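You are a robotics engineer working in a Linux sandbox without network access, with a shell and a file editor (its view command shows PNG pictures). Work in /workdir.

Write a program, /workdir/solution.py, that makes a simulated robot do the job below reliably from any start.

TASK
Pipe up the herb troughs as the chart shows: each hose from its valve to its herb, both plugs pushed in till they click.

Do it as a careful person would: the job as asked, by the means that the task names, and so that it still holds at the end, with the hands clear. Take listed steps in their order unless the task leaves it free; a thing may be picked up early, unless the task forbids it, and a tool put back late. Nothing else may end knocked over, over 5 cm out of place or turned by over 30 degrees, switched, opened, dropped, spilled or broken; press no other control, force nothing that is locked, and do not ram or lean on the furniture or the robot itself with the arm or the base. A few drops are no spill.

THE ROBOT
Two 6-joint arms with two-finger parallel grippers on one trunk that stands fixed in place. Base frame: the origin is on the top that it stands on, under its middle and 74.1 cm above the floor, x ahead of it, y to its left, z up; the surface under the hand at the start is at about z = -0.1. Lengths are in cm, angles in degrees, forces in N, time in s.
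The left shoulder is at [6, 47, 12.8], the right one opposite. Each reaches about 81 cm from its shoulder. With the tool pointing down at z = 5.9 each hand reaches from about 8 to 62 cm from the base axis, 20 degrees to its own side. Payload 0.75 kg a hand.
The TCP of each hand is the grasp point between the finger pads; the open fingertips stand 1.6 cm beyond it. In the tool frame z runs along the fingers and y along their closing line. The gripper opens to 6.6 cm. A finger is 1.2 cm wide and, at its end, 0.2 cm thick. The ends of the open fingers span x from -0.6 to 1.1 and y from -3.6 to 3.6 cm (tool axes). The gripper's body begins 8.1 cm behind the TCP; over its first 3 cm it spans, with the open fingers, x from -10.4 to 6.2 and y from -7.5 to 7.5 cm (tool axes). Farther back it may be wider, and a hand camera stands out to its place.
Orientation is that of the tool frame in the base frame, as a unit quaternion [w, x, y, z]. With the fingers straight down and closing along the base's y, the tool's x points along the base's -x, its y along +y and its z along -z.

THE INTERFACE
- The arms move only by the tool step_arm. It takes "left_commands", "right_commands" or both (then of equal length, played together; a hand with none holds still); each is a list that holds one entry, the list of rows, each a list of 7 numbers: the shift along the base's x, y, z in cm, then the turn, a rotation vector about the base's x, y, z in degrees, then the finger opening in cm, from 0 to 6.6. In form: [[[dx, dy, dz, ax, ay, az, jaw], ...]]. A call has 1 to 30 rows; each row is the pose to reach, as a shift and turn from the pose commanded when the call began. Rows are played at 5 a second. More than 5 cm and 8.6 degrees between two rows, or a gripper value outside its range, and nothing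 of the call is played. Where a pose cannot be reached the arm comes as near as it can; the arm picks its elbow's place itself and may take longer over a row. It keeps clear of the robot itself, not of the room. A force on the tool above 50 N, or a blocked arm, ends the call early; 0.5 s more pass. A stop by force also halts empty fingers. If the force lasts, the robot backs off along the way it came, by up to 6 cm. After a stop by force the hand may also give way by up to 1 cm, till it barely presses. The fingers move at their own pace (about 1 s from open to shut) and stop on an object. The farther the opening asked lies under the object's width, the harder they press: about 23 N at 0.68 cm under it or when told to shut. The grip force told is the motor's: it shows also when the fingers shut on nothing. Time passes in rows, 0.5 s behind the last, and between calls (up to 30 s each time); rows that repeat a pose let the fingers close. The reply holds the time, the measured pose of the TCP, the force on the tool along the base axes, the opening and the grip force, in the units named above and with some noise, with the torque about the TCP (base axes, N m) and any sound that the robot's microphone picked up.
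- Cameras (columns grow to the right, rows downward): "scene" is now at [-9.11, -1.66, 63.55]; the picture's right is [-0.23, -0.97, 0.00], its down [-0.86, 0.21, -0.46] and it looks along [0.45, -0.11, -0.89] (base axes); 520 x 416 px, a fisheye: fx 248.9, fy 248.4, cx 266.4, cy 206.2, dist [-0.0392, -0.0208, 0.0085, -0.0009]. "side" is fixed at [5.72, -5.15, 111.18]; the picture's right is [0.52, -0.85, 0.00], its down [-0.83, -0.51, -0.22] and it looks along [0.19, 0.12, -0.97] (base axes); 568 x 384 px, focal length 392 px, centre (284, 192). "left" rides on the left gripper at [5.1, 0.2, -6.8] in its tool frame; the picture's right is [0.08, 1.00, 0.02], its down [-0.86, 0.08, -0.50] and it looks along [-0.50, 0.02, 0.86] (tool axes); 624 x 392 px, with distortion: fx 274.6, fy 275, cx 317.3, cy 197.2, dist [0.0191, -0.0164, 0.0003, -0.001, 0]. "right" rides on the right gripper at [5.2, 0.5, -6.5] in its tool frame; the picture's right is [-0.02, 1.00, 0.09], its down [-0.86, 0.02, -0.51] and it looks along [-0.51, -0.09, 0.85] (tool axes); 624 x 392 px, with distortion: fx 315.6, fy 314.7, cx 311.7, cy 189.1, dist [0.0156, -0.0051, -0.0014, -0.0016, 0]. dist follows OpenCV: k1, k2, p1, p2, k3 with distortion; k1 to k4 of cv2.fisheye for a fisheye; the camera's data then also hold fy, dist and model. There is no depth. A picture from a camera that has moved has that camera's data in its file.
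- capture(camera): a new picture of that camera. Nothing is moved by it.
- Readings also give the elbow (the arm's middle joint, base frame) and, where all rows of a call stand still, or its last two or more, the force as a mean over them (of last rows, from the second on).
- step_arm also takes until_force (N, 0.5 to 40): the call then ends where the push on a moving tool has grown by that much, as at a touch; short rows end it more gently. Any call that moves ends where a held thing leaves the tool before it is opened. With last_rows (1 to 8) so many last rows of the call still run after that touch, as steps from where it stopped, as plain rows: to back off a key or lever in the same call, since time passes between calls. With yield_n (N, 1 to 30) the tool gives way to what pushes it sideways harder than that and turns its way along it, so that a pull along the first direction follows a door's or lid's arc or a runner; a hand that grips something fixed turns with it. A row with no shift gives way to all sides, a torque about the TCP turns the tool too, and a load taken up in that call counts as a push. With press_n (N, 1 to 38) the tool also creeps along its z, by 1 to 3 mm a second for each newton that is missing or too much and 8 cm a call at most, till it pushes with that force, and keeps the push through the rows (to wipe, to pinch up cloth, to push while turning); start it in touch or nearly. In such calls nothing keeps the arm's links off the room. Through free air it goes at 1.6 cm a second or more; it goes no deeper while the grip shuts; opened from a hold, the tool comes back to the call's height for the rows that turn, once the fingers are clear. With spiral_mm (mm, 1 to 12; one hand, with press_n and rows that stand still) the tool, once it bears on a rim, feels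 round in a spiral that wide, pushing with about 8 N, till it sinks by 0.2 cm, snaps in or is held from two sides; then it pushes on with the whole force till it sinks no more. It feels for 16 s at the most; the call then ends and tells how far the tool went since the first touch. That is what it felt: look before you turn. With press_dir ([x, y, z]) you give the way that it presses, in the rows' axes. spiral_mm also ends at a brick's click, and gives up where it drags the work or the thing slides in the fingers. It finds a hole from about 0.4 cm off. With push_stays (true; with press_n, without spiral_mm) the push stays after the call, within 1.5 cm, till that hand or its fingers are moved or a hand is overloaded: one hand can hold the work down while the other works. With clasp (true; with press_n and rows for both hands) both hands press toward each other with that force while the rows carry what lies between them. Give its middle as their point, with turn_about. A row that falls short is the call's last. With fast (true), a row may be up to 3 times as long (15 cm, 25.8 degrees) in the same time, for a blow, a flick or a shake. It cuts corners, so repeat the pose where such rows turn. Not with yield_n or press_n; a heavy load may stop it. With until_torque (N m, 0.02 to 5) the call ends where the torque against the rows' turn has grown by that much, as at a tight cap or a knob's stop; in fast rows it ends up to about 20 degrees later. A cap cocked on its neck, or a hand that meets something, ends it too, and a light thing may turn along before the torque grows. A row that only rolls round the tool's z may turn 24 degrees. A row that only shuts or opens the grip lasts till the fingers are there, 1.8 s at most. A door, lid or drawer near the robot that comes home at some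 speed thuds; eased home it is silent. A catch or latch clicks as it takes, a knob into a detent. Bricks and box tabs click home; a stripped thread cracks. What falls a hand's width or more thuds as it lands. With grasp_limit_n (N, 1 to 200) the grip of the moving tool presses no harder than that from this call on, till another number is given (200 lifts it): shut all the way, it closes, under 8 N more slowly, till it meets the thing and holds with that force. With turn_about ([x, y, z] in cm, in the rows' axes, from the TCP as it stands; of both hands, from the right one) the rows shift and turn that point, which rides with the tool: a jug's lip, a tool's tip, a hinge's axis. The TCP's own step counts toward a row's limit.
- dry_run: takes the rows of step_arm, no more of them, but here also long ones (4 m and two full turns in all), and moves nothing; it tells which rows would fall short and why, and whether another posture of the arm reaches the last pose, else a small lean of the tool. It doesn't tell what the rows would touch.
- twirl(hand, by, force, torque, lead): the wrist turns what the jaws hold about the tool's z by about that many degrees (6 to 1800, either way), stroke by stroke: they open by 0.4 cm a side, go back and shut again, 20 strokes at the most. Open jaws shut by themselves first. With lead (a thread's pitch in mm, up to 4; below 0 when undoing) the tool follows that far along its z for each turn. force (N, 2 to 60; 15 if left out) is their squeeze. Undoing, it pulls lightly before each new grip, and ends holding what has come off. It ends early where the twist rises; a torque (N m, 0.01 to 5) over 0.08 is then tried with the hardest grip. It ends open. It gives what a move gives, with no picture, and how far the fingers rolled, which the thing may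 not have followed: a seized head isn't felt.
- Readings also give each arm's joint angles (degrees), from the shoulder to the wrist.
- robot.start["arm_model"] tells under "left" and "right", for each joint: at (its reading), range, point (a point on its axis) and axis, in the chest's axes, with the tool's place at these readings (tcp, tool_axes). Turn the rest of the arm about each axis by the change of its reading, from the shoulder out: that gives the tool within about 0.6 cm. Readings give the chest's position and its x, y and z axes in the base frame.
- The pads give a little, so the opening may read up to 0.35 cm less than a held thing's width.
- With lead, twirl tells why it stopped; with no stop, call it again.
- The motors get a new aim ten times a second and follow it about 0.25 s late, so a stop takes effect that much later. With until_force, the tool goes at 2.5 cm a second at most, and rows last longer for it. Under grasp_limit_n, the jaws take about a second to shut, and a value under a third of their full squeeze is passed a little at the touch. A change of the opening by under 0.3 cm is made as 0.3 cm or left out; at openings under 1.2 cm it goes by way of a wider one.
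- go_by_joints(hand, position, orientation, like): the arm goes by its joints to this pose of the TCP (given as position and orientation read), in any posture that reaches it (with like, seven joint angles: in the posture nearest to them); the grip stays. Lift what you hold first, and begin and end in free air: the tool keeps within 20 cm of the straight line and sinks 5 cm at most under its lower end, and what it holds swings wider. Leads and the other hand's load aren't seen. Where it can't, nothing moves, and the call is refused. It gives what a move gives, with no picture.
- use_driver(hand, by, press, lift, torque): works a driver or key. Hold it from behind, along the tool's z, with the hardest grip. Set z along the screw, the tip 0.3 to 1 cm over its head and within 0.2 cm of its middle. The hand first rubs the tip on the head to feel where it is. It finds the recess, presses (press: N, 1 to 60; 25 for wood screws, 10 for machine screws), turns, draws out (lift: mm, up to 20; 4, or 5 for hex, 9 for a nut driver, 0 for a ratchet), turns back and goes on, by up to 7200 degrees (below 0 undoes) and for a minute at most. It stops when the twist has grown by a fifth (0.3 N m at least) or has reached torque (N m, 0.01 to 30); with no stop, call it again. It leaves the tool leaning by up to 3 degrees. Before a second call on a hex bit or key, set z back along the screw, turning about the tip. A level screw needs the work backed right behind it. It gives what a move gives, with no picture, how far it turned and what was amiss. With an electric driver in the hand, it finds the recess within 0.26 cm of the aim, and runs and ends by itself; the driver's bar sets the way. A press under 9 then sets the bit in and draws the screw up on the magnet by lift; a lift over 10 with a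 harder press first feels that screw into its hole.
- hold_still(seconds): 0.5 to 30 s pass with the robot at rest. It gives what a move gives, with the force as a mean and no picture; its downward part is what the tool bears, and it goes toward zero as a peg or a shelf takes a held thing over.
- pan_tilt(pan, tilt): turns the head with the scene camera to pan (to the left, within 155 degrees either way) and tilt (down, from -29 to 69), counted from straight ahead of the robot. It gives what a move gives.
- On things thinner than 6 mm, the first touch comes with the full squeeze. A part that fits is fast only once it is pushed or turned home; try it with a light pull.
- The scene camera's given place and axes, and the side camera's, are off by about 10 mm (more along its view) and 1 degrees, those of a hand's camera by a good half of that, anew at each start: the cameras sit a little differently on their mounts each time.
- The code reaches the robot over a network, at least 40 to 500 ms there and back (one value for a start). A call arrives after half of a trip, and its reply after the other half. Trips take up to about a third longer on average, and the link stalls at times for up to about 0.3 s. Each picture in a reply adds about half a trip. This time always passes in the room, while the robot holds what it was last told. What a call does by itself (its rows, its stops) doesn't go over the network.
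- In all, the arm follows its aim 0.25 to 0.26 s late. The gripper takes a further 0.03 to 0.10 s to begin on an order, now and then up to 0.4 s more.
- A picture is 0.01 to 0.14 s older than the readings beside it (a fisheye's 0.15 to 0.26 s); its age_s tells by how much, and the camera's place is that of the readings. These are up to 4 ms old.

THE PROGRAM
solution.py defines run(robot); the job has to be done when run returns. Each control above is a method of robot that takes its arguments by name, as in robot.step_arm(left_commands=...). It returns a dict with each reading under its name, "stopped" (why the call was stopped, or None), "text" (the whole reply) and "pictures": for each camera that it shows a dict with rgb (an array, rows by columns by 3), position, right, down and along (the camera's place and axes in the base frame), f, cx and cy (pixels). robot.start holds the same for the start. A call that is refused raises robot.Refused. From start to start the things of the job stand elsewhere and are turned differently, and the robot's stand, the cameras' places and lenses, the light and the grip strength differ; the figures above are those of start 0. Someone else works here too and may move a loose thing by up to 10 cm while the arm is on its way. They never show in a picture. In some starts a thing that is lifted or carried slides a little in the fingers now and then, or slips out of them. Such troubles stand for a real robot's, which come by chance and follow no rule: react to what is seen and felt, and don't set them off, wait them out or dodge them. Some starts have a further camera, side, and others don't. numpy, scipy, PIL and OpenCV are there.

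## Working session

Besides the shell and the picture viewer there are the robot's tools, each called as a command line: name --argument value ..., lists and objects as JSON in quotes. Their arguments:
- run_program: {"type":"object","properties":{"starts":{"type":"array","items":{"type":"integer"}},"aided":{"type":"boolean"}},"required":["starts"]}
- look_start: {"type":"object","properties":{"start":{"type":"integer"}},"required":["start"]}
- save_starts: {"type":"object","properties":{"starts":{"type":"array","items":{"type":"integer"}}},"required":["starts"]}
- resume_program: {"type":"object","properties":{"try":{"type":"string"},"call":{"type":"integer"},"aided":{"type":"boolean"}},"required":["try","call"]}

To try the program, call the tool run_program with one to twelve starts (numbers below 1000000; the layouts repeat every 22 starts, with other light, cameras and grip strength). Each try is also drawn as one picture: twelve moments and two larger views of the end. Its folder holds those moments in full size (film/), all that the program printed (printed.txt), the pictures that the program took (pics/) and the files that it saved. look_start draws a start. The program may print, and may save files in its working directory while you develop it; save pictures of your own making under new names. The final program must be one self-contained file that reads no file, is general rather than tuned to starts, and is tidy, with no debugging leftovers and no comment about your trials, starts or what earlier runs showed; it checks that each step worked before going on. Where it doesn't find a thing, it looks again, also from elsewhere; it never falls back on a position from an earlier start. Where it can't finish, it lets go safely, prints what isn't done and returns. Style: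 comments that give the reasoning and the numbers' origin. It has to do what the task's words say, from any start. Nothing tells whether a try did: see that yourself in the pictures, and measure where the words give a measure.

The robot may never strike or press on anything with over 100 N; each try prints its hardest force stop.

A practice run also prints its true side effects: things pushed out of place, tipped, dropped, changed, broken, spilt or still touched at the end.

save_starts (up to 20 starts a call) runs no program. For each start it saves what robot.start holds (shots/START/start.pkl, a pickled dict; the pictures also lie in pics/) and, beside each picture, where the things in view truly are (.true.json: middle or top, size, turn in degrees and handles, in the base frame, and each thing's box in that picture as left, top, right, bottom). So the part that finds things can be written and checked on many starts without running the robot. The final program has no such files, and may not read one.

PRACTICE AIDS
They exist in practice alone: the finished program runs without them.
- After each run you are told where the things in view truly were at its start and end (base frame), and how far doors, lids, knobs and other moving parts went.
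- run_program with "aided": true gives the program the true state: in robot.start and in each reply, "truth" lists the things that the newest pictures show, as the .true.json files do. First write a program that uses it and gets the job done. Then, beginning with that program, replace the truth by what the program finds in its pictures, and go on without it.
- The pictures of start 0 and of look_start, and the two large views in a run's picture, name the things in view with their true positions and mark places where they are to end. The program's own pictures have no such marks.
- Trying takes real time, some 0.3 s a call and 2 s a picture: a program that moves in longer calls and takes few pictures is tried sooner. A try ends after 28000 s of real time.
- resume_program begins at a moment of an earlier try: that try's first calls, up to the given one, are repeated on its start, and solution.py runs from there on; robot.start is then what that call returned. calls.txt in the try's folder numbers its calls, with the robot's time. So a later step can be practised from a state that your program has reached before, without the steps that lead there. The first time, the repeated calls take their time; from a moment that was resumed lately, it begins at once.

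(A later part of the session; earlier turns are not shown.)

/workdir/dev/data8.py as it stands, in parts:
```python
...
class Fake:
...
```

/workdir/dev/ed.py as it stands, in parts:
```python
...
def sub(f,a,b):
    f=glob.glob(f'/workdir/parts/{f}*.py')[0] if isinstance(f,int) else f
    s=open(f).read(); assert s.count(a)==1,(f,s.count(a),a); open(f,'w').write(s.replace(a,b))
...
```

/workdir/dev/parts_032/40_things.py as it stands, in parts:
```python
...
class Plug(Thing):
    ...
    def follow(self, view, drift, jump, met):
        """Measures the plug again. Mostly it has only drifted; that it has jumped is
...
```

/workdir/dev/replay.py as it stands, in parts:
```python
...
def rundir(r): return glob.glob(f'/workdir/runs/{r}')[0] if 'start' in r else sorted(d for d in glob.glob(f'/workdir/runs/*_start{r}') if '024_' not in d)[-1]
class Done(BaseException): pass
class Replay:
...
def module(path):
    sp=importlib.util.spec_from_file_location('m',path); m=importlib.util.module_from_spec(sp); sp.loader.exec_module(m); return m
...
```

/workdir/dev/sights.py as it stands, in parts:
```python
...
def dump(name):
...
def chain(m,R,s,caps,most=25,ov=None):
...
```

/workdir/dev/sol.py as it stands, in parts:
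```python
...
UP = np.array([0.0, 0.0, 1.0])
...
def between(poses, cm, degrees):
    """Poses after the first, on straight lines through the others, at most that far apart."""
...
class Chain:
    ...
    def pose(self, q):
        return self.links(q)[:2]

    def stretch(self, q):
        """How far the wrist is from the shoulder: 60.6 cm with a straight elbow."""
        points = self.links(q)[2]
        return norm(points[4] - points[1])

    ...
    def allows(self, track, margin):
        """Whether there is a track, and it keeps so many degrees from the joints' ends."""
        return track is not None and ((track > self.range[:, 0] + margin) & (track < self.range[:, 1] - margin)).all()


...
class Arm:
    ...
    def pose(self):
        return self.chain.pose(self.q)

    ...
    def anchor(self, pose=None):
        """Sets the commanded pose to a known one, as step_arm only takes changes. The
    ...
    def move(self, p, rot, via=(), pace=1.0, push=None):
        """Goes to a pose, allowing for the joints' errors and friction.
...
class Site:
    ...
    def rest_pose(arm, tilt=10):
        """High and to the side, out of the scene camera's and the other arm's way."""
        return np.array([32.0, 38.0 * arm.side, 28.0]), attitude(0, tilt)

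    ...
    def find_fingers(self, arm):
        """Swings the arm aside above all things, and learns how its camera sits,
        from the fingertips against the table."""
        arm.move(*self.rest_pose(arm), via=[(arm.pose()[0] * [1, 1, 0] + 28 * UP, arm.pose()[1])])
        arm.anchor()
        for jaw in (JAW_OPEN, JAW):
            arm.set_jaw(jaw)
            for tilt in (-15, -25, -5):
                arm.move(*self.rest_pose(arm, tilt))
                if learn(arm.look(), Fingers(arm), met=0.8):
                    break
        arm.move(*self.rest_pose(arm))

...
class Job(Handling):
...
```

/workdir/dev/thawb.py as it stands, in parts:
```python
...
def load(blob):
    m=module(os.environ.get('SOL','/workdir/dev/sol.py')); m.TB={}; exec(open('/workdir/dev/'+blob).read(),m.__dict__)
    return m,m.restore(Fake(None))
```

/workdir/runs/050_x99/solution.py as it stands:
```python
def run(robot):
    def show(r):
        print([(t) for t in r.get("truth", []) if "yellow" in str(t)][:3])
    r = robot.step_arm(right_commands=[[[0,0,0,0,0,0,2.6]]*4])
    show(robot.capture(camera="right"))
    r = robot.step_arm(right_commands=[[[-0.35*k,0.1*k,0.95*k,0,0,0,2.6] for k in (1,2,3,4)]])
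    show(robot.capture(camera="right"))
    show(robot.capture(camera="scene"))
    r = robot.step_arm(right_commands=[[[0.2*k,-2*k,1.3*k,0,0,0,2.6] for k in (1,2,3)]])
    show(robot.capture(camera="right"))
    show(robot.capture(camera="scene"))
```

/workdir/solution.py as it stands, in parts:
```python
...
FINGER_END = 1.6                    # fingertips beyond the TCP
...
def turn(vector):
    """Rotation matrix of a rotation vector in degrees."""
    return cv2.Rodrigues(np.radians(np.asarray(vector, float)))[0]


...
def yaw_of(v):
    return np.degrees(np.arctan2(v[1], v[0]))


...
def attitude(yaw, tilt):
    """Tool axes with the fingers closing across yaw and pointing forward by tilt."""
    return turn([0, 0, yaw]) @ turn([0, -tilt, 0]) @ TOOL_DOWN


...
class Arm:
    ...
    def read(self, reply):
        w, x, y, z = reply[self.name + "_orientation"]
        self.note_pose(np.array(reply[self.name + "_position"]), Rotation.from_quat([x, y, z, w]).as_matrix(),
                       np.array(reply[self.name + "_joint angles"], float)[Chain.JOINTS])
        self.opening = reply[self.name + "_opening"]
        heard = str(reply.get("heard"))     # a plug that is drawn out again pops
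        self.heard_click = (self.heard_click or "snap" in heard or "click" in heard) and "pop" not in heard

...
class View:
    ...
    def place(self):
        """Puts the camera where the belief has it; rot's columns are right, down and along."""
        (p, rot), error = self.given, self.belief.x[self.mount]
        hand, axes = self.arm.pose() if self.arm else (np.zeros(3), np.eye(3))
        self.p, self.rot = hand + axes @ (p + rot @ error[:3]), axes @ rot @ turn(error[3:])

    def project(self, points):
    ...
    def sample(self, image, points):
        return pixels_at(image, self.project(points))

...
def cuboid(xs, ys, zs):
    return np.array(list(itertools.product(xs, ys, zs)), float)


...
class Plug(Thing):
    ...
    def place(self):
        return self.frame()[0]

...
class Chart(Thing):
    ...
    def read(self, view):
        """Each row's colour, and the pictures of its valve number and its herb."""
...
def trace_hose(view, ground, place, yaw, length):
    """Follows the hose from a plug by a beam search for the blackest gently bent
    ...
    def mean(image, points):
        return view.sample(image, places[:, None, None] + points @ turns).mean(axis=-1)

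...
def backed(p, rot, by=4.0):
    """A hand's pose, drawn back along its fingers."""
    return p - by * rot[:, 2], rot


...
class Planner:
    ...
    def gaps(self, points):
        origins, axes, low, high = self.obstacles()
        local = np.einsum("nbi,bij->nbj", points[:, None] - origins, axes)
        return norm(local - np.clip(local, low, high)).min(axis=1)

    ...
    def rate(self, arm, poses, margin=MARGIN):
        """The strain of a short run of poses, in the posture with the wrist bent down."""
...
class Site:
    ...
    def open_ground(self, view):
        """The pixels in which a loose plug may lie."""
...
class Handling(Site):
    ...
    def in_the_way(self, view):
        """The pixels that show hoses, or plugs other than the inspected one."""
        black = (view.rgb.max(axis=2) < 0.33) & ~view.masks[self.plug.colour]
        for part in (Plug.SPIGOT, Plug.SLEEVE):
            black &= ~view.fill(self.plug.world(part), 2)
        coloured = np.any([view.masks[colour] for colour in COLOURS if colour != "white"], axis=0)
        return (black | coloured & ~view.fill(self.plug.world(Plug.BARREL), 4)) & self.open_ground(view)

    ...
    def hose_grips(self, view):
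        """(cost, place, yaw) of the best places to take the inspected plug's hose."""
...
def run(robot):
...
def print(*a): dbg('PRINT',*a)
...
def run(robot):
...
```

```bash
cd /workdir/dev; cat > o_start.py <<'E'
import sys,glob,pickle,os; sys.path.insert(0,'/workdir/dev')
import numpy as np
f='/workdir/dev/starts.pkl'; S=pickle.load(open(f,'rb')) if os.path.exists(f) else {}
def slim(st):
    st={k:v for k,v in st.items() if k!='text'}; st['pictures']={c:{a:b for a,b in p.items() if a!='rgb'} for c,p in st['pictures'].items()}; return st
for d in glob.glob('/workdir/shots/*'):
    n=int(d.split('/')[-1])
    if n not in S: S[n]=slim(pickle.load(open(d+'/start.pkl','rb')))
for d in sorted(glob.glob('/workdir/runs/*_start*'))[::-1]:
    n=int(d.split('start')[-1])
    if n in S or not os.path.exists(d+'/log.pkl') or 'BLOB' in open(d+'/solution.py').read(): continue
    try:
        L=pickle.load(open(d+'/log.pkl','rb')); st=L['start']
        if st.get('time',0)==0: S[n]=slim(st)
    except Exception as e: print(d,e)
pickle.dump(S,open(f,'wb'))
if __name__=='__main__':
  for n in sorted(S):
    s=S[n]
    print(n,n%22,*[(np.round(s[a+'_position']).astype(int).tolist(),np.round(s[a+'_joint angles']).astype(int).tolist()) for a in('left','right')])
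E
python3 o_start.py | awk '{print}' | head -120
```

```text
0 0 ([33, 12, 24], [52, 18, 0, 64, 0, 99, 52]) ([33, -14, 27], [51, 16, 0, 61, 0, 105, 51])
1 1 ([30, 18, 28], [50, 5, 0, 73, 0, 103, 50]) ([29, -5, 28], [62, 34, 0, 30, 0, 118, 62])
2 2 ([27, 10, 29], [60, 17, 0, 56, 0, 108, 60]) ([31, -18, 24], [50, 5, 0, 80, 0, 95, 50])
3 3 ([33, 14, 24], [51, 14, 0, 70, 0, 97, 51]) ([32, -16, 24], [50, 10, 0, 76, 0, 95, 50])
4 4 ([36, 22, 23], [40, 7, 0, 80, 0, 94, 40]) ([28, -9, 28], [60, 20, 0, 54, 0, 107, 60])
5 5 ([32, 16, 24], [50, 10, 0, 75, 0, 96, 50]) ([32, -15, 24], [51, 11, 0, 74, 0, 96, 51])
6 6 ([30, 18, 24], [50, 4, 0, 82, 0, 95, 50]) ([32, -15, 24], [51, 11, 0, 74, 0, 97, 50])
7 7 ([35, 23, 24], [40, 4, 0, 83, 0, 93, 40]) ([33, -12, 26], [52, 18, 0, 59, 0, 103, 52])
8 8 ([33, 12, 26], [52, 19, 0, 58, 0, 105, 52]) ([32, -16, 30], [50, 10, 0, 63, 0, 107, 50])
9 9 ([34, 11, 26], [52, 22, 0, 55, 0, 104, 52]) ([33, -14, 23], [51, 14, 0, 71, 0, 96, 51])
10 10 ([31, 17, 23], [50, 8, 0, 80, 0, 93, 50]) ([33, -13, 23], [52, 16, 0, 69, 0, 96, 51])
11 11 ([29, 20, 31], [49, 2, 0, 71, 0, 108, 49]) ([33, -13, 24], [52, 17, 0, 64, 0, 99, 52])
12 12 ([34, 10, 24], [53, 23, 0, 56, 0, 102, 53]) ([30, -19, 28], [50, 4, 0, 76, 0, 101, 50])
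13 13 ([42, 33, 23], [22, 6, 0, 82, 0, 93, 22]) ([29, -5, 28], [62, 31, 0, 35, 0, 115, 62])
14 14 ([31, 16, 24], [50, 8, 0, 78, 0, 95, 50]) ([33, -12, 24], [52, 18, 0, 65, 0, 99, 52])
15 15 ([31, 17, 26], [50, 7, 0, 74, 0, 100, 50]) ([35, -7, 24], [54, 30, 0, 44, 0, 106, 54])
16 16 ([33, 14, 24], [51, 14, 0, 71, 0, 96, 51]) ([32, -16, 27], [50, 10, 0, 70, 0, 101, 50])
17 17 ([36, 22, 24], [40, 6, 0, 81, 0, 94, 40]) ([27, -11, 29], [60, 15, 0, 58, 0, 108, 60])
18 18 ([32, 15, 27], [51, 12, 0, 66, 0, 103, 51]) ([33, -13, 25], [52, 17, 0, 64, 0, 100, 52])
19 19 ([32, 16, 24], [50, 8, 0, 78, 0, 95, 50]) ([33, -13, 24], [52, 16, 0, 67, 0, 98, 52])
20 20 ([32, 15, 25], [51, 11, 0, 72, 0, 97, 51]) ([31, -18, 29], [50, 6, 0, 70, 0, 104, 50])
21 21 ([36, 22, 23], [40, 7, 0, 81, 0, 93, 40]) ([33, -13, 23], [52, 15, 0, 70, 0, 96, 51])
22 0 ([31, 18, 28], [50, 6, 0, 72, 0, 103, 50]) ([32, -15, 24], [51, 11, 0, 74, 0, 96, 51])
23 1 ([31, 17, 24], [50, 6, 0, 81, 0, 94, 50]) ([34, -11, 24], [52, 20, 0, 62, 0, 99, 52])
24 2 ([28, 9, 27], [60, 20, 0, 54, 0, 107, 60]) ([32, -15, 24], [51, 10, 0, 74, 0, 96, 50])
25 3 ([28, 9, 28], [60, 19, 0, 54, 0, 108, 60]) ([32, -16, 28], [50, 11, 0, 67, 0, 103, 50])
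26 4 ([31, 17, 23], [50, 6, 0, 82, 0, 93, 50]) ([34, -10, 25], [53, 24, 0, 51, 0, 106, 53])
27 5 ([32, 15, 24], [51, 12, 0, 72, 0, 96, 51]) ([33, -13, 24], [52, 16, 0, 66, 0, 98, 52])
28 6 ([32, 15, 24], [51, 10, 0, 74, 0, 97, 50]) ([33, -13, 24], [51, 15, 0, 68, 0, 98, 51])
29 7 ([31, 17, 24], [50, 7, 0, 79, 0, 94, 50]) ([34, -9, 24], [53, 26, 0, 52, 0, 103, 53])
30 8 ([33, 13, 24], [52, 16, 0, 66, 0, 99, 52]) ([31, -18, 24], [50, 6, 0, 80, 0, 95, 50])
31 9 ([33, 13, 28], [51, 16, 0, 58, 0, 106, 51]) ([32, -15, 23], [51, 11, 0, 75, 0, 94, 51])
32 10 ([32, 16, 23], [50, 9, 0, 78, 0, 94, 50]) ([32, -14, 23], [51, 13, 0, 73, 0, 95, 51])
33 11 ([31, 18, 24], [50, 5, 0, 80, 0, 95, 50]) ([34, -10, 24], [53, 23, 0, 55, 0, 103, 53])
34 12 ([27, 10, 28], [60, 16, 0, 59, 0, 107, 60]) ([32, -15, 29], [51, 14, 0, 60, 0, 107, 51])
35 13 ([39, 31, 23], [26, 1, 0, 88, 0, 92, 26]) ([34, -10, 23], [53, 23, 0, 58, 0, 100, 53])
36 14 ([27, 11, 29], [60, 14, 0, 60, 0, 106, 60]) ([32, -14, 24], [51, 13, 0, 71, 0, 97, 51])
37 15 ([29, 20, 27], [49, 1, 0, 80, 0, 99, 49]) ([34, -10, 24], [53, 22, 0, 57, 0, 101, 53])
38 16 ([33, 13, 24], [52, 16, 0, 67, 0, 98, 52]) ([33, -12, 24], [52, 18, 0, 64, 0, 98, 52])
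39 17 ([32, 16, 24], [50, 10, 0, 76, 0, 95, 50]) ([34, -11, 24], [53, 21, 0, 59, 0, 100, 53])
40 18 ([32, 14, 27], [51, 14, 0, 63, 0, 104, 51]) ([33, -12, 25], [52, 19, 0, 61, 0, 101, 52])
41 19 ([32, 16, 24], [50, 9, 0, 77, 0, 95, 50]) ([34, -8, 24], [54, 27, 0, 50, 0, 104, 54])
42 20 ([32, 15, 24], [51, 12, 0, 71, 0, 98, 51]) ([32, -16, 28], [50, 10, 0, 67, 0, 104, 50])
43 21 ([32, 15, 23], [51, 10, 0, 77, 0, 94, 50]) ([32, -15, 23], [51, 12, 0, 74, 0, 95, 51])
44 0 ([32, 15, 24], [51, 12, 0, 73, 0, 96, 51]) ([33, -13, 24], [51, 15, 0, 68, 0, 97, 51])
45 1 ([39, 28, 24], [30, 5, 0, 83, 0, 93, 30]) ([34, -11, 27], [52, 21, 0, 53, 0, 106, 52])
46 2 ([34, 10, 24], [53, 23, 0, 55, 0, 103, 53]) ([31, -17, 24], [50, 7, 0, 78, 0, 96, 50])
47 3 ([34, 11, 26], [53, 22, 0, 53, 0, 106, 52]) ([31, -17, 24], [50, 8, 0, 79, 0, 94, 50])
48 4 ([31, 16, 23], [50, 8, 0, 79, 0, 94, 50]) ([27, -10, 28], [60, 16, 0, 59, 0, 105, 60])
49 5 ([34, 12, 24], [52, 19, 0, 62, 0, 100, 52]) ([32, -16, 24], [50, 9, 0, 77, 0, 95, 50])
50 6 ([31, 18, 28], [50, 6, 0, 72, 0, 103, 50]) ([27, -10, 28], [60, 15, 0, 59, 0, 106, 60])
51 7 ([35, 22, 24], [40, 5, 0, 82, 0, 94, 40]) ([34, -8, 24], [54, 29, 0, 47, 0, 105, 54])
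52 8 ([34, 11, 24], [52, 21, 0, 58, 0, 102, 52]) ([33, -13, 28], [51, 16, 0, 58, 0, 106, 51])
53 9 ([33, 13, 23], [52, 16, 0, 69, 0, 96, 52]) ([33, -14, 26], [51, 14, 0, 65, 0, 102, 51])
54 10 ([31, 17, 23], [50, 7, 0, 81, 0, 93, 50]) ([32, -15, 23], [51, 12, 0, 74, 0, 94, 51])
55 11 ([31, 17, 29], [50, 9, 0, 67, 0, 104, 50]) ([34, -9, 24], [54, 27, 0, 49, 0, 105, 53])
56 12 ([34, 11, 27], [53, 24, 0, 49, 0, 108, 52]) ([31, -17, 24], [50, 7, 0, 78, 0, 95, 50])
57 13 ([28, 21, 30], [49, -2, 0, 79, 0, 104, 49]) ([34, -9, 23], [53, 26, 0, 53, 0, 102, 53])
58 14 ([31, 16, 24], [50, 8, 0, 78, 0, 95, 50]) ([33, -14, 24], [51, 14, 0, 70, 0, 97, 51])
59 15 ([39, 28, 24], [29, 4, 0, 83, 0, 94, 29]) ([29, -5, 26], [62, 28, 0, 45, 0, 108, 62])
60 16 ([34, 11, 23], [52, 21, 0, 60, 0, 100, 52]) ([33, -14, 24], [51, 14, 0, 70, 0, 96, 51])
61 17 ([32, 16, 24], [50, 9, 0, 77, 0, 95, 50]) ([28, -9, 28], [60, 19, 0, 55, 0, 107, 60])
62 18 ([31, 17, 25], [50, 7, 0, 78, 0, 96, 50]) ([34, -10, 25], [53, 25, 0, 52, 0, 104, 53])
63 19 ([31, 17, 24], [50, 6, 0, 81, 0, 94, 50]) ([33, -12, 24], [52, 18, 0, 64, 0, 99, 52])
64 20 ([27, 11, 29], [60, 15, 0, 58, 0, 108, 60]) ([31, -18, 25], [50, 5, 0, 80, 0, 95, 50])
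65 21 ([33, 12, 23], [52, 17, 0, 67, 0, 97, 52]) ([27, -10, 28], [60, 16, 0, 57, 0, 107, 60])
66 0 ([32, 15, 28], [51, 14, 0, 62, 0, 104, 51]) ([34, -9, 26], [53, 26, 0, 47, 0, 108, 53])
68 2 ([32, 15, 24], [51, 10, 0, 74, 0, 97, 50]) ([33, -14, 24], [51, 14, 0, 68, 0, 98, 51])
71 5 ([34, 10, 24], [53, 23, 0, 56, 0, 102, 53]) ([31, -17, 27], [50, 7, 0, 74, 0, 100, 50])
81 15 ([36, 21, 24], [40, 7, 0, 79, 0, 94, 40]) ([29, -4, 26], [62, 31, 0, 37, 0, 112, 62])
83 17 ([30, 19, 27], [49, 2, 0, 80, 0, 99, 49]) ([28, -6, 29], [61, 27, 0, 40, 0, 114, 61])
84 18 ([32, 15, 27], [51, 11, 0, 68, 0, 102, 51]) ([33, -12, 25], [52, 19, 0, 60, 0, 101, 52])
85 19 ([31, 17, 26], [50, 8, 0, 74, 0, 99, 50]) ([34, -8, 24], [54, 29, 0, 47, 0, 105, 54])
88 0 ([32, 14, 24], [51, 13, 0, 71, 0, 97, 51]) ([32, -14, 24], [51, 13, 0, 71, 0, 97, 51])
90 2 ([34, 10, 24], [53, 22, 0, 56, 0, 102, 53]) ([32, -15, 24], [51, 12, 0, 72, 0, 97, 51])
91 3 ([32, 15, 27], [51, 13, 0, 64, 0, 103, 51]) ([31, -17, 24], [50, 7, 0, 80, 0, 94, 50])
92 4 ([32, 15, 28], [51, 14, 0, 61, 0, 106, 51]) ([32, -14, 28], [51, 14, 0, 60, 0, 106, 51])
93 5 ([33, 12, 24], [52, 18, 0, 64, 0, 99, 52]) ([32, -15, 27], [51, 11, 0, 68, 0, 102, 50])
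94 6 ([31, 16, 24], [50, 8, 0, 77, 0, 96, 50]) ([34, -9, 24], [53, 26, 0, 50, 0, 105, 53])
95 7 ([32, 16, 27], [50, 10, 0, 68, 0, 102, 50]) ([34, -10, 24], [53, 24, 0, 55, 0, 102, 53])
96 8 ([32, 16, 24], [50, 9, 0, 75, 0, 96, 50]) ([33, -13, 26], [52, 17, 0, 60, 0, 104, 52])
97 9 ([32, 15, 23], [51, 10, 0, 76, 0, 94, 50]) ([31, -17, 23], [50, 7, 0, 81, 0, 93, 50])
99 11 ([31, 17, 28], [50, 8, 0, 69, 0, 104, 50]) ([34, -11, 24], [53, 22, 0, 57, 0, 102, 52])
101 13 ([36, 21, 23], [41, 8, 0, 79, 0, 94, 41]) ([34, -10, 23], [53, 22, 0, 59, 0, 100, 53])
103 15 ([31, 18, 29], [50, 7, 0, 68, 0, 105, 50]) ([29, -4, 26], [62, 32, 0, 35, 0, 113, 62])
105 17 ([32, 15, 27], [51, 12, 0, 67, 0, 102, 51]) ([33, -13, 24], [52, 16, 0, 66, 0, 98, 52])
107 19 ([36, 22, 24], [40, 6, 0, 81, 0, 94, 40]) ([34, -10, 24], [53, 23, 0, 56, 0, 101, 53])
112 2 ([34, 11, 24], [53, 22, 0, 57, 0, 102, 52]) ([31, -18, 24], [50, 5, 0, 81, 0, 95, 50])
115 5 ([33, 14, 24], [51, 13, 0, 71, 0, 97, 51]) ([26, -13, 29], [60, 10, 0, 65, 0, 106, 60])
127 17 ([32, 15, 27], [51, 12, 0, 67, 0, 102, 51]) ([34, -11, 27], [52, 22, 0, 52, 0, 107, 52])
129 19 ([31, 17, 24], [50, 7, 0, 79, 0, 94, 50]) ([33, -12, 24], [52, 18, 0, 64, 0, 99, 52])
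132 0 ([31, 16, 24], [50, 8, 0, 78, 0, 95, 50]) ([32, -16, 24], [50, 10, 0, 76, 0, 95, 50])
133 1 ([36, 22, 24], [40, 6, 0, 81, 0, 94, 40]) ([35, -5, 23], [55, 38, 0, 30, 0, 112, 55])
134 2 ([32, 15, 24], [51, 10, 0, 74, 0, 97, 51]) ([33, -14, 24], [51, 15, 0, 68, 0, 98, 51])
142 10 ([30, 19, 30], [50, 5, 0, 69, 0, 106, 50]) ([32, -14, 27], [51, 14, 0, 64, 0, 103, 51])
143 11 ([31, 17, 24], [50, 7, 0, 78, 0, 96, 50]) ([33, -13, 24], [52, 17, 0, 64, 0, 100, 52])
144 12 ([33, 13, 27], [52, 17, 0, 58, 0, 105, 52]) ([27, -11, 29], [60, 15, 0, 58, 0, 107, 60])
146 14 ([32, 16, 24], [50, 9, 0, 76, 0, 95, 50]) ([27, -10, 28], [60, 15, 0, 60, 0, 106, 60])
147 15 ([31, 17, 24], [50, 6, 0, 80, 0, 94, 50]) ([34, -11, 24], [53, 21, 0, 59, 0, 100, 52])
148 16 ([27, 10, 28], [60, 17, 0, 57, 0, 107, 60]) ([28, -9, 28], [60, 19, 0, 55, 0, 107, 60])
150 18 ([32, 15, 25], [51, 12, 0, 70, 0, 98, 51]) ([32, -15, 25], [51, 11, 0, 73, 0, 97, 50])
152 20 ([34, 11, 24], [53, 22, 0, 56, 0, 102, 52]) ([31, -17, 28], [50, 9, 0, 68, 0, 104, 50])
153 21 ([32, 16, 23], [50, 10, 0, 77, 0, 94, 50]) ([27, -10, 28], [60, 15, 0, 58, 0, 107, 60])
```

```bash
cd /workdir/dev; python3 - <<'E'
import sys; sys.path.insert(0,'/workdir/dev')
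from ed import *
sub(60,'''        arm.move(*self.rest_pose(arm), via=[(arm.pose()[0] * [1, 1, 0] + 28 * UP, arm.pose()[1])])
        arm.anchor()
''','''        (p, rot), rest = arm.pose(), self.rest_pose(arm)
        # It rises over the first quarter of the way: an arm that starts stretched cannot go straight up.
        arm.move(*rest, via=[(p + (rest[0] - p) * [0.25, 0.25, 1], rot)])
        arm.anchor()
''')
E
./b.sh; sed -n '/^class Box/,/def edges/p' ../parts/40_things.py; cat > o_start2.py <<'E'
import sys; sys.path.insert(0,'/workdir/dev')
from data8 import *
S=pickle.load(open('starts.pkl','rb')); worst=[]
for n,st in sorted(S.items()):
    J=Job(Fake(st))
    for arm in J.arms:
        (p,rot),rest=arm.pose(),J.rest_pose(arm)
        tr=arm.chain.follow(arm.q,between([arm.pose(),(p+(rest[0]-p)*[.25,.25,1],rot),rest],3,6))
        worst.append((max(map(arm.chain.stretch,tr)) if tr is not None else 99,arm.chain.stretch(arm.q),n,arm.name,arm.chain.allows(tr,2)))
for w in sorted(worst)[-6:]: print(w)
print(all(w[-1] for w in worst))
E
python3 o_start2.py
```

```text
class Box(Thing):
    """The valve block or a trough. Its frame stands on the table under its
    middle, with x pointing the way that plugs go in."""

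    in_front = False
    SWAY = np.array([1.0, 1.0, 5.0])    # the changes of x, y and yaw that move its ends by a centimetre

    def __init__(self, belief, name, half_length, sockets):
        self.belief, self.name, self.half_length, self.sockets = belief, name, half_length, sockets
        self.is_trough = name != "valve block"
        self.colour = "clay" if self.is_trough else "green"
        self.pose = belief.add(0, np.ones(3))
        self.index = np.r_[self.pose, belief.room]
        self.filled, self.labels = set(), {}        # by the socket's y
        self.others = []                            # the boxes that may stand in front of it
        self.home, self.aside = None, np.zeros(3)   # its pose when first touched; a wanted change from that
        self.setbacks = 0
        self.marks = np.zeros((0, 6))               # points on the digits' edges, and the way into the paint
        if self.is_trough:
            self.body = cuboid(4.57 * SIGNS, half_length * SIGNS, [0.3, 9.19])
            plants = [cuboid([-3, 3], y + 3 * SIGNS, [9, 14]) for y in sockets]
            self.bulk = [cuboid(4.7 * SIGNS, (half_length + 0.2) * SIGNS, [0, 9.3]), *plants]
        else:       # the green part, which fills the front half of a grey foot
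            self.body = rounded(cuboid([-FACE, 0.05], half_length * SIGNS, [2.09, 8.17]), 0.23)
            handles = cuboid([-4.0, -0.4], 8.5 * SIGNS, [8, 10])
            self.bulk = [self.body, cuboid(4.8 * SIGNS, (half_length + 0.7) * SIGNS, [0, 2.2]), handles]

    def __str__(self):
        return f"the {self.name}"

    def frame(self):
        x, y, yaw = self.belief.x[self.pose]
        return np.array([x, y, self.belief.table]), self.belief.size * turn([0, 0, yaw])

    @property
    def yaw(self):
        return self.belief.x[self.pose[2]]

    def note_home(self):
        if self.home is None:
            self.home = self.belief.x[self.pose]

    @property
    def way_back(self):
        """The change of pose that brings it to where it should be."""
        return np.zeros(3) if self.home is None else self.home + self.aside - self.belief.x[self.pose]

    @property
    def stray(self):
        return norm(self.way_back / self.SWAY)

    @contextlib.contextmanager
    def supposed(self, change):
        """Plans as if its pose were changed."""
        self.belief.x[self.pose] += change
        yield
        self.belief.x[self.pose] -= change

    def edges(self, view):
(np.float64(57.05417842632356), np.float64(58.0852217929437), 15, 'right', np.True_)
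(np.float64(57.50441793689801), np.float64(59.08142587722229), 81, 'right', np.True_)
(np.float64(57.62680199661981), np.float64(59.35870617726015), 13, 'right', np.True_)
(np.float64(57.69033919867961), np.float64(59.29671768145494), 103, 'right', np.True_)
(np.float64(57.98305673327627), np.float64(59.846278814798275), 1, 'right', np.True_)
(np.float64(58.786108265950226), np.float64(59.709867746013884), 133, 'right', np.True_)
True
```

```bash
cd /workdir; grep -v "moveerr\|fit p" runs/055_start153/dbg.txt | cut -c1-200 | sed -n 1,140p | grep -n "PRINT\|FETCH\|fetch\|pull\|PULL\|way_in\|CONNECT\|connect" | head -70; cat dev/o_pull.py
```

```text
7:  48    76 FETCH the yellow plug at the valve block [46.12  3.64 -0.53]
12:  63   115  CONNECT the yellow plug at the valve block 3.81 [  2.11 -40.    -4.     3.  ]
53: 113   243 FETCH the yellow plug at the long trough [42.27 -7.17 -0.46]
58: 128   266  CONNECT the yellow plug at the long trough 7.59 [  0.11 -10.    -4.     3.  ]
88: 179   374 FETCH the orange plug at the valve block [ 33.95 -22.72  -0.41]
93: 198   401  CONNECT the orange plug at the valve block -7.62 [  2.51 -20.    -4.     3.  ]
117: 240   489 FETCH the orange plug at the long trough [ 33.49 -36.02  -0.39]
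122: 256   515  CONNECT the orange plug at the long trough -7.59 [  0.16 -10.    -4.     3.  ]
from dump import *
ims=[]
for a in sys.argv[1:]:
    r,n=a.split('@'); s=[s for s in states(r) if s['kind']=='pull' and s['n']==int(n)][0]; j,v=thaw(s); im=pic(v)
    line(im,v,s['path'][0],(0,255,0))
    if s['r']:
        P=np.array([p+FINGER_END*rot[:,2] for p,rot in s['r'][1:]]); P[:,2]+=.4; line(im,v,P,(0,0,255)); cv2.circle(im,v.project(P[0]).astype(int),7,(0,0,255),1)
    c=v.project(j.plug.place).astype(int); x0=np.clip(c[0]-190,0,624-380); ims.append(im[:290,x0:x0+380])
mont(ims,'/workdir/view/a.png',4,1.2,sys.argv[1:])
```

```bash
cd /workdir; grep -v "moveerr\|fit p" runs/055_start153/dbg.txt | cut -c1-200 | grep "PRINT\|FETCH\|fetch\|pull\|PULL\|way_in\|CONNECT\|connect" | sed -n 9,50p; python3 dev/state.py 055_start153 421; cp dev/blob.py dev/blob_153_421.py; cat dev/replay.py; cat dev/pp.py
```

```text
 315   649 FETCH the white plug at the valve block [35.09 -8.09 -0.34]
 321   661  PULL p118 the white plug at the valve block ('right', array([ 30.39, -10.5 ,   0.31]), array([ 24.6 , -12.07,   0.31]))
 337   695 FETCH the white plug at the valve block [29.85 -8.31 -0.34]
 354   721  CONNECT the white plug at the valve block -3.81 [  0.32 -10.    -4.     3.  ]
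 422   886 FETCH the white plug at the long trough [ 53.65 -14.77  -0.32]
 428   899  PULL p148 the white plug at the long trough None
 428   899 PRINT the white plug at the long trough: the plug cannot be taken as it lies
 431   903 FETCH the white plug at the long trough [ 53.66 -14.77  -0.32]
 437   915  PULL p151 the white plug at the long trough None
 437   915 PRINT the white plug at the long trough: the plug cannot be taken as it lies
 440   920 FETCH the white plug at the long trough [ 53.67 -14.77  -0.33]
 446   932  PULL p154 the white plug at the long trough None
 446   932 PRINT the white plug at the long trough: the plug cannot be taken as it lies
 449   937 FETCH the red plug at the valve block [37.64 20.57 -0.34]
 464   958  CONNECT the red plug at the valve block 7.62 [  2.2 -30.   -4.    3. ]
 514  1079 FETCH the red plug at the short trough [33.57 23.21 -0.3 ]
 531  1105  CONNECT the red plug at the short trough -4.28 [ 0.  0. -4.  3.]
 571  1188 FETCH the blue plug at the valve block [36.26 -6.95 -0.3 ]
 587  1212  CONNECT the blue plug at the valve block 0.00 [ 0.34  0.   -4.    3.  ]
 630  1308 FETCH the blue plug at the short trough [30.18 11.11 -0.3 ]
 651  1340  CONNECT the blue plug at the short trough 4.28 [ 0.  0. -4.  3.]
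 664  1360 PRINT the blue plug at the short trough: the plug's hose is caught
 681  1389 FETCH the blue plug at the short trough [43.59 15.32 -0.28]
 698  1414  CONNECT the blue plug at the short trough 4.28 [ 0.  0. -4.  3.]
 760  1531 FETCH the white plug at the long trough [ 53.73 -14.81  -0.27]
 766  1543  PULL p260 the white plug at the long trough None
 766  1543 PRINT the white plug at the long trough: the plug cannot be taken as it lies
 769  1548 FETCH the white plug at the long trough [ 53.73 -14.81  -0.27]
 775  1560  PULL p263 the white plug at the long trough None
 775  1560 PRINT the white plug at the long trough: the plug cannot be taken as it lies
 778  1565 FETCH the white plug at the long trough [ 53.73 -14.81  -0.28]
 784  1577  PULL p266 the white plug at the long trough None
 784  1577 PRINT the white plug at the long trough: the plug cannot be taken as it lies
 810  1616 PRINT Not done: the white plug at the long trough
ok ('white', None)
"""replay.py RUN [new] pics... : replays a run (own solution.py, or the current with 'new'), draws fits of the pics into view/a.png"""
import sys,pickle,glob,importlib.util,cv2,numpy as np
sys.path.insert(0,'/workdir/dev')
from data8 import draw; from mont import mont
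def rundir(r): return glob.glob(f'/workdir/runs/{r}')[0] if 'start' in r else sorted(d for d in glob.glob(f'/workdir/runs/*_start{r}') if '024_' not in d)[-1]
class Done(BaseException): pass
class Replay:
    replay=1
    class Refused(Exception): pass
    def __init__(s,d,last=1e9):
        D=pickle.load(open(d+'/log.pkl','rb')); s.start=D['start']; s.log=D['log']; s.k=0; s.d=d; s.last=last
        s.files=sorted([f for f in glob.glob(d+'/pics/*.png') if '/000_' not in f],key=lambda f:int(f.split('/')[-1].split('_')[0]))
    def __getattr__(s,k):
        def f(**kw):
            if s.k>=len(s.log): raise Done()
            e=s.log[s.k]; s.k+=1
            if e['call']!=k: print('diverged at',s.k,k,e['call']); raise Done()
            if 'refused' in e: raise s.Refused(e['refused'])
            o=e['o']
            if k=='capture':
                if o['pic']>s.last: raise Done()
                for c,p in o['pictures'].items(): p['rgb']=cv2.imread(s.files[o['pic']-1])[...,::-1].copy()
            return o
        return f
def module(path):
    sp=importlib.util.spec_from_file_location('m',path); m=importlib.util.module_from_spec(sp); sp.loader.exec_module(m); return m
if __name__=='__main__':
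    d=rundir(sys.argv[1]); new='new' in sys.argv; pics=[int(a) for a in sys.argv[2:] if a.isdigit()]
    m=module('/workdir/solution.py' if new else d+'/solution.py'); got={}
    def ov(fit):
        if m.SPY.pic in pics: got.setdefault(m.SPY.pic,[]).append(fit)
    m.OV=ov
    try: m.run(Replay(d,max(pics) if pics else 1e9))
    except Done: pass
    open('/workdir/view/dbg.txt','w').write('\n'.join(m.DBG)+'\n')
    if got: mont([draw(f[0].view,f) for f in got.values()],'/workdir/view/a.png',min(2,len(got)) if len(got)<5 else 3,1.0,[str(k) for k in got])
"""pp.py START:pic ... : raw pictures -> view/a.png"""
import sys; sys.path.insert(0,'/workdir/dev')
from replay import *
ims=[]
for a in sys.argv[1:]:
    s,p=a.split(':'); ims.append(np.uint8(255*(cv2.imread(Replay(rundir(s)).files[int(p)-1])/255.)**.7))
mont(ims,'/workdir/view/a.png',min(3,len(ims)),0.8 if len(ims)>2 else 1.0,sys.argv[1:])
```

```bash
cd /workdir; ls runs/055_start153/pics | sed -n '280,310p'; python3 dev/pp.py 153:146 153:147 153:148 153:260
```

```text
436_right.png
439_right.json
439_right.png
442_right.json
442_right.png
446_right.json
446_right.png
449_right.json
449_right.png
452_right.json
452_right.png
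455_right.json
455_right.png
458_right.json
458_right.png
462_right.json
462_right.png
465_right.json
465_right.png
471_scene.json
471_scene.png
473_right.json
473_right.png
476_right.json
476_right.png
480_scene.json
480_scene.png
482_right.json
482_right.png
485_right.json
485_right.png
```

View /workdir/view/a.png

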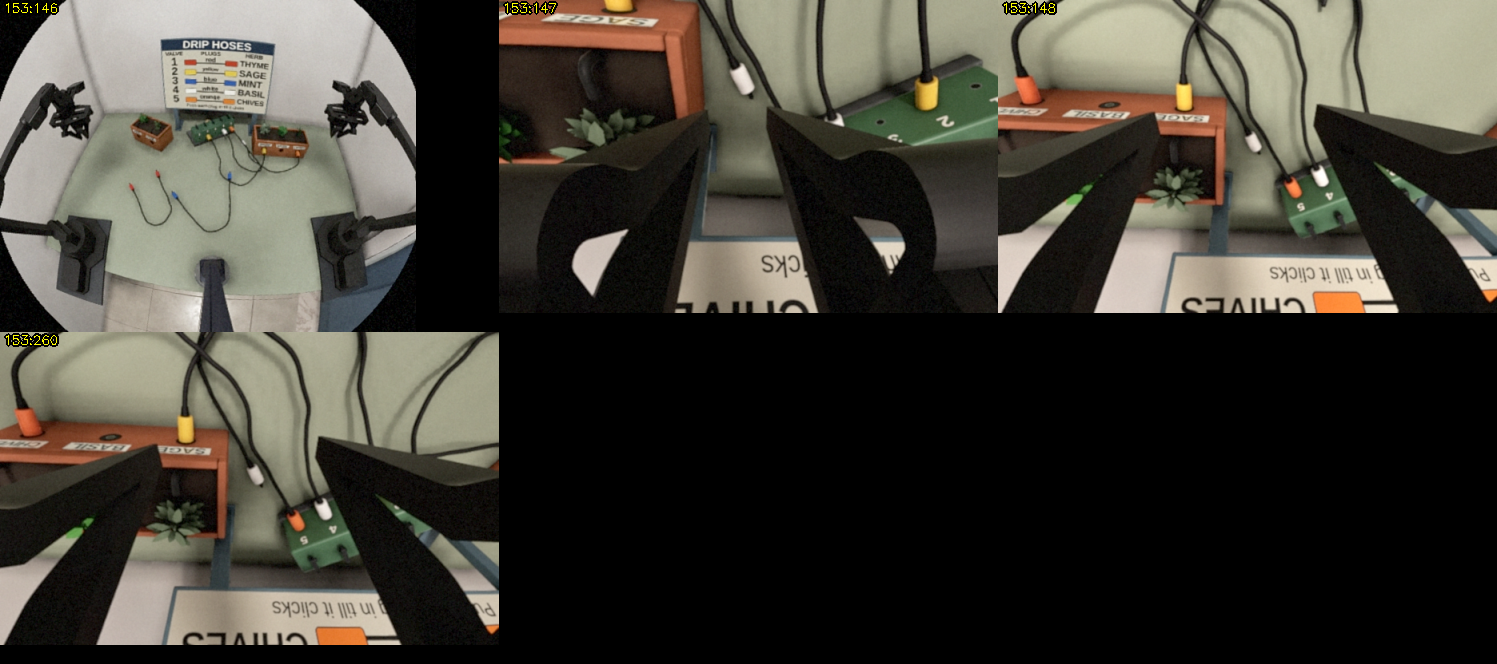

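```bash
cd /workdir/dev; cat dump.py; cat t_job.py | head -120
```

```text
import sys; sys.path.insert(0,'/workdir/dev')
from replay import *; from sol import *; from data8 import Fake
_R={}
def states(name):
    f=sorted(glob.glob(f'/workdir/dump/*{name if "start" in name else "_start"+name}.pkl'))[-1]; S=pickle.load(open(f,'rb')); last=None
    for s in S:
        s['run']=f.split('/')[-1][:-4]
        if s['kind']=='scene': last=s
        s['scene']=last
    return S
def view_of(j,s):
    R=_R[s['run']]; e=[e for e in R.log if e.get('o',{}).get('pic')==s['pic']][0]; p=dict(list(e['o']['pictures'].values())[0]); p['rgb']=cv2.imread(R.files[s['pic']-1])[...,::-1].copy()
    arm=s['arm'] and j.arms[s['arm']=='right']
    v=View(p,j.belief,arm.mount if arm else j.head,arm); v.raw=p['rgb']
    if arm: arm.opening=6.6 if s['kind']=='pull' else 2.4; Fingers(arm).hide(v)
    else: v.p,v.rot=s['p'],s['rot']
    return v
def thaw(s):
    if s['run'] not in _R: _R.clear(); _R[s['run']]=Replay('/workdir/runs/'+s['run'])
    j=Job(Fake(_R[s['run']].start)); n=len(s['x']); j.belief.x[:n]=s['x']; j.belief.cov[:n,:n]=s['cov']
    for a,q,tc in zip(j.arms,s['q'],s['tc']): a.q_read=q; a.table_colour=tc
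    for c,k,y,f,sb in s['ends']:
        j.ends.append(End(c,j.boxes[k],y)); j.ends[-1].setbacks=sb; j.ends[-1].clicked=f
        if f: j.boxes[k].filled.add(y)
    j.plug.colour=s['colour']; j.scene=view_of(j,s['scene']); return j,(j.scene if s['kind']=='scene' else view_of(j,s))
def pic(v): return np.ascontiguousarray(np.uint8(255*(v.raw[...,::-1]/255.)**.7))
def line(im,v,P,c,k=1,w=1): cv2.polylines(im,[np.int32(16*((v.project(P)+.5)*k-.5))],False,c,w,cv2.LINE_AA,4)


# ---- dev hooks
OV=None
def hook(cls,name,before=None,after=None):
    f=getattr(cls,name)
    def g(*a,**k):
        if before: before(*a,**k)
        r=f(*a,**k)
        if after:
            try: after(r,*a,**k)
            except Exception as e: dbg('hookerr',name,repr(e))
        return r
    setattr(cls,name,g)
def perr(P):
    if not t_plugs(P.colour): return ''
    at,ax=P.frame(); tp,td=t_near(P.colour,at); ax=square_up(ax)
    return f'err {(at-tp)@ax} yaw {wrap(yaw_of(ax[:,0])-yaw_of(td)):.0f} pitch {pitch_of(ax[:,0]):.0f}/{pitch_of(td):.0f}'
def berr(b):
    t_boxes(); k=b.name[0]
    if k not in TB: return ''
    return f'err {np.r_[b.frame()[0]-TB[k]["c"],b.yaw-TB[k]["yaw"]]} size {b.belief.size:.3f}/{TB[k]["s"]:.3f}'
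def a_accept(r,fit,*a,**k):
    th=fit.thing; name=getattr(th,'name',type(th).__name__)
    extra=perr(th) if isinstance(th,Plug) else berr(th) if isinstance(th,Box) else ''
    if isinstance(th,Plug) and th.arm: extra=f'held {th.belief.x[th.pose]} '+extra
    dbg('      fit',f'p{SPY.pic}',name,'ok' if r else 'NO',f'{fit.met:.2f}/{fit.seen:.0f} z{norm(fit.z):.1f}',extra)
    if OV: OV(fit)
hook(Fit,'accept',after=a_accept)
hook(Job,'grip',before=lambda j,arm,t,*a,**k:dbg('PICK',arm.name,j.plug.colour,j.belief.x[j.plug.pose],*a,t,*(['CHECK skew',k['skew']] if k.get('skew') else [])),after=lambda r,j,arm,*a,**k:dbg('  gripped',arm.opening,j.belief.x[j.plug.pose]))
hook(Job,'connect',before=lambda j,arm,e:dbg(' CONNECT',e,e.y,np.array(j.approach(arm,e,j.plug.tilt))))
hook(Job,'reseat',before=lambda j,e:dbg(' CONNECT',e,e.y,'CHECK reseat'))
hook(Job,'draw_box',before=lambda j,a,e,r:dbg('CHECK draw_box',e,e.box.way_back),after=lambda r,j,a,e,ro:dbg('CHECK drawn',e.box.way_back,berr(e.box)))
hook(Job,'shift',before=lambda j,b,a,*g:dbg('CHECK shift',b.aside,b.way_back,a.name,*g),after=lambda r,j,b,*a:dbg('CHECK shifted',b.way_back,berr(b)))
hook(Arm,'tow',after=lambda r,a,poses,**k:r or dbg(' TUG',a.pose()[0],'short',float(norm(a.pose()[0]-poses[-1][0]))))
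hook(Job,'work_in',before=lambda j,arm,e,ro:dbg('  work_in roll',ro),after=lambda r,j,arm,e,ro:dbg('  work_in ->',r if e.clicked or not r else 'Stuck'))
hook(Job,'twist',before=lambda j,arm,box,pose,angles,push,down=0:dbg('    twist',int(angles),f'd{down:.1f}',float(push)))
hook(Job,'lay_down',before=lambda *a,**k:dbg(' LAY DOWN'))
hook(Job,'way_in',after=lambda r,j,v:dbg(' WAY',j.plug.colour,f'p{SPY.pic}',np.array(r)))
hook(Job,'plan_pull',after=lambda r,j,v,e:dbg(' PULL',f'p{SPY.pic}',e,r and (r[0].name,r[1][0],r[2][0])))
hook(Arm,'set_jaw',after=lambda r,a,jaw:jaw==0 and dbg('   shut',a.opening))
hook(Job,'search',before=lambda j,e:dbg('CHECK search',e))
hook(Job,'fetch',before=lambda j,e,p,a:dbg('FETCH',e,p))
hook(Job,'measure_depth',after=lambda r,j,e:dbg('DEPTH' if r is not None and r>.7 else 'CHECK depth',e,r))
hook(Job,'survey',before=lambda j,arm,b:dbg('SURVEY',arm.name,b.name))
hook(Job,'prepare',after=lambda r,j:dbg('ENDS' if [e.y for e in j.ends]==[7.62,3.81,0,-3.81,-7.62,-4.28,7.59,4.28,0,-7.59] else 'CHECK ENDS',[(e.colour[0],e.box.name[0],e.y) for e in j.ends]))
hook(Job,'candidates',after=lambda r,j:dbg('CANDS',f'p{SPY.pic}',' '.join(f'{o[1].colour[0]}{o[1].box.name[0]}({o[2][0]:.0f},{o[2][1]:.0f},{o[3]:.0f})' for o in r)))
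def a_sight(r,j,arm,end,*a,**k):
    s=''; t_boxes(); key=end.box.name[0]
    if key in TB and t_plugs(j.plug.colour):
        tp,td=t_near(j.plug.colour,j.plug.frame()[0]); so,yaw=t_socket(key,end.y)
        fresh=any(t['name'][0]==key and t['name'] in NOM for t in SPY.truth)
        s=f'true {(tp+td*TIP*TB[key]["s"]-so)@turn([0,0,yaw])} yaw {wrap(yaw_of(td)-yaw):.0f} pitch {pitch_of(td):.0f}'+('' if fresh else ' (stale)')
    dbg('    sight',r[1],'' if r[0] else 'unseen',s)
hook(Job,'sight_socket',after=a_sight)
def a_move(r,arm,p,rot,*a,**k):
    at,ax=arm.pose(); q=arm.chain.solve(p,rot,arm.q)
    if norm(at-p)>MOVE_TOL and k.get('push') is None: dbg('     moveerr',arm.name[0],at-p,'dq',arm.q-q,'q',arm.q.round(0))
MOVE_TOL=float(__import__('os').environ.get('MOVE_TOL',0.6))
hook(Arm,'move',after=a_move)
def test(robot): return _run(robot)
```

```bash
cd /workdir/dev; cat > o_153.py <<'E'
import sys; sys.path.insert(0,'/workdir/dev')
from replay import *
np.set_printoptions(suppress=True,linewidth=200,precision=1)
d=rundir('055_start153'); m=module(d+'/solution.py'); globals().update({k:v for k,v in m.__dict__.items() if k not in('module','Done','draw','__name__')})
def pp(j,view,end):
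    ground=j.open_ground(view)
    path,black=trace_hose(view,ground,j.plug.place,yaw_of(j.plug.way),14)
    print('plug',j.plug.place,yaw_of(j.plug.way))
    for b in j.boxes: print(b.name,j.belief.x[b.pose],b.filled)
    taken, across = ~ground | j.in_the_way(view), cuboid([-0.25, 0, 0.25], np.arange(-1.6, 1.65, 0.1), [0])
    yaws = [yaw_of(way) for way in -ndimage.uniform_filter1d(np.gradient(path, axis=0), 3, axis=0)]
    widths = np.array([3.3 * view.sample(taken, at + across @ turn([0, 0, yaw]).T).mean() for at, yaw in zip(path, yaws)])
    def hand(place, yaw, tilt):
        rot = attitude(yaw, tilt)
        return np.r_[place[:2], j.belief.table - 0.15 + 0.6 * abs(rot[2, 0])] - FINGER_END * rot[:, 2], rot
    for k,(p,b,w,y) in enumerate(zip(path,black,widths,yaws)):
        r=[[min(j.planner.rate(a,[backed(*hand(p,y+f,t),by) for by in(7,0)],mg) for f in (0,180) for a in j.arms) for t in (0,20,-20,40,55)] for mg in (1.2,0)]
        print(k,p,'%.2f %.2f %.0f'%(b,w,y),np.array(r).ravel(), 'gap %.1f'%j.planner.gaps(p[None])[0])
    print(j.hose_grips(view))
    im=np.ascontiguousarray(np.uint8(255*np.clip(view.rgb[...,::-1]/1.3,0,1)**.7))
    cv2.polylines(im,[np.int32(view.project(path))],False,(0,255,0),1)
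    cv2.imwrite('/workdir/view/a.png',cv2.resize(im,None,fx=1.6,fy=1.6))
    raise Done()
m.Job.plan_pull=pp
try: m.run(Replay(d))
except Done: pass
E
sed -i 's/^def pp(j,view,end):/old=m.Job.plan_pull\ndef pp(j,view,end):\n    if m.SPY.pic<140: return old(j,view,end)/' o_153.py; python3 o_153.py
```

```text
(no output)
```

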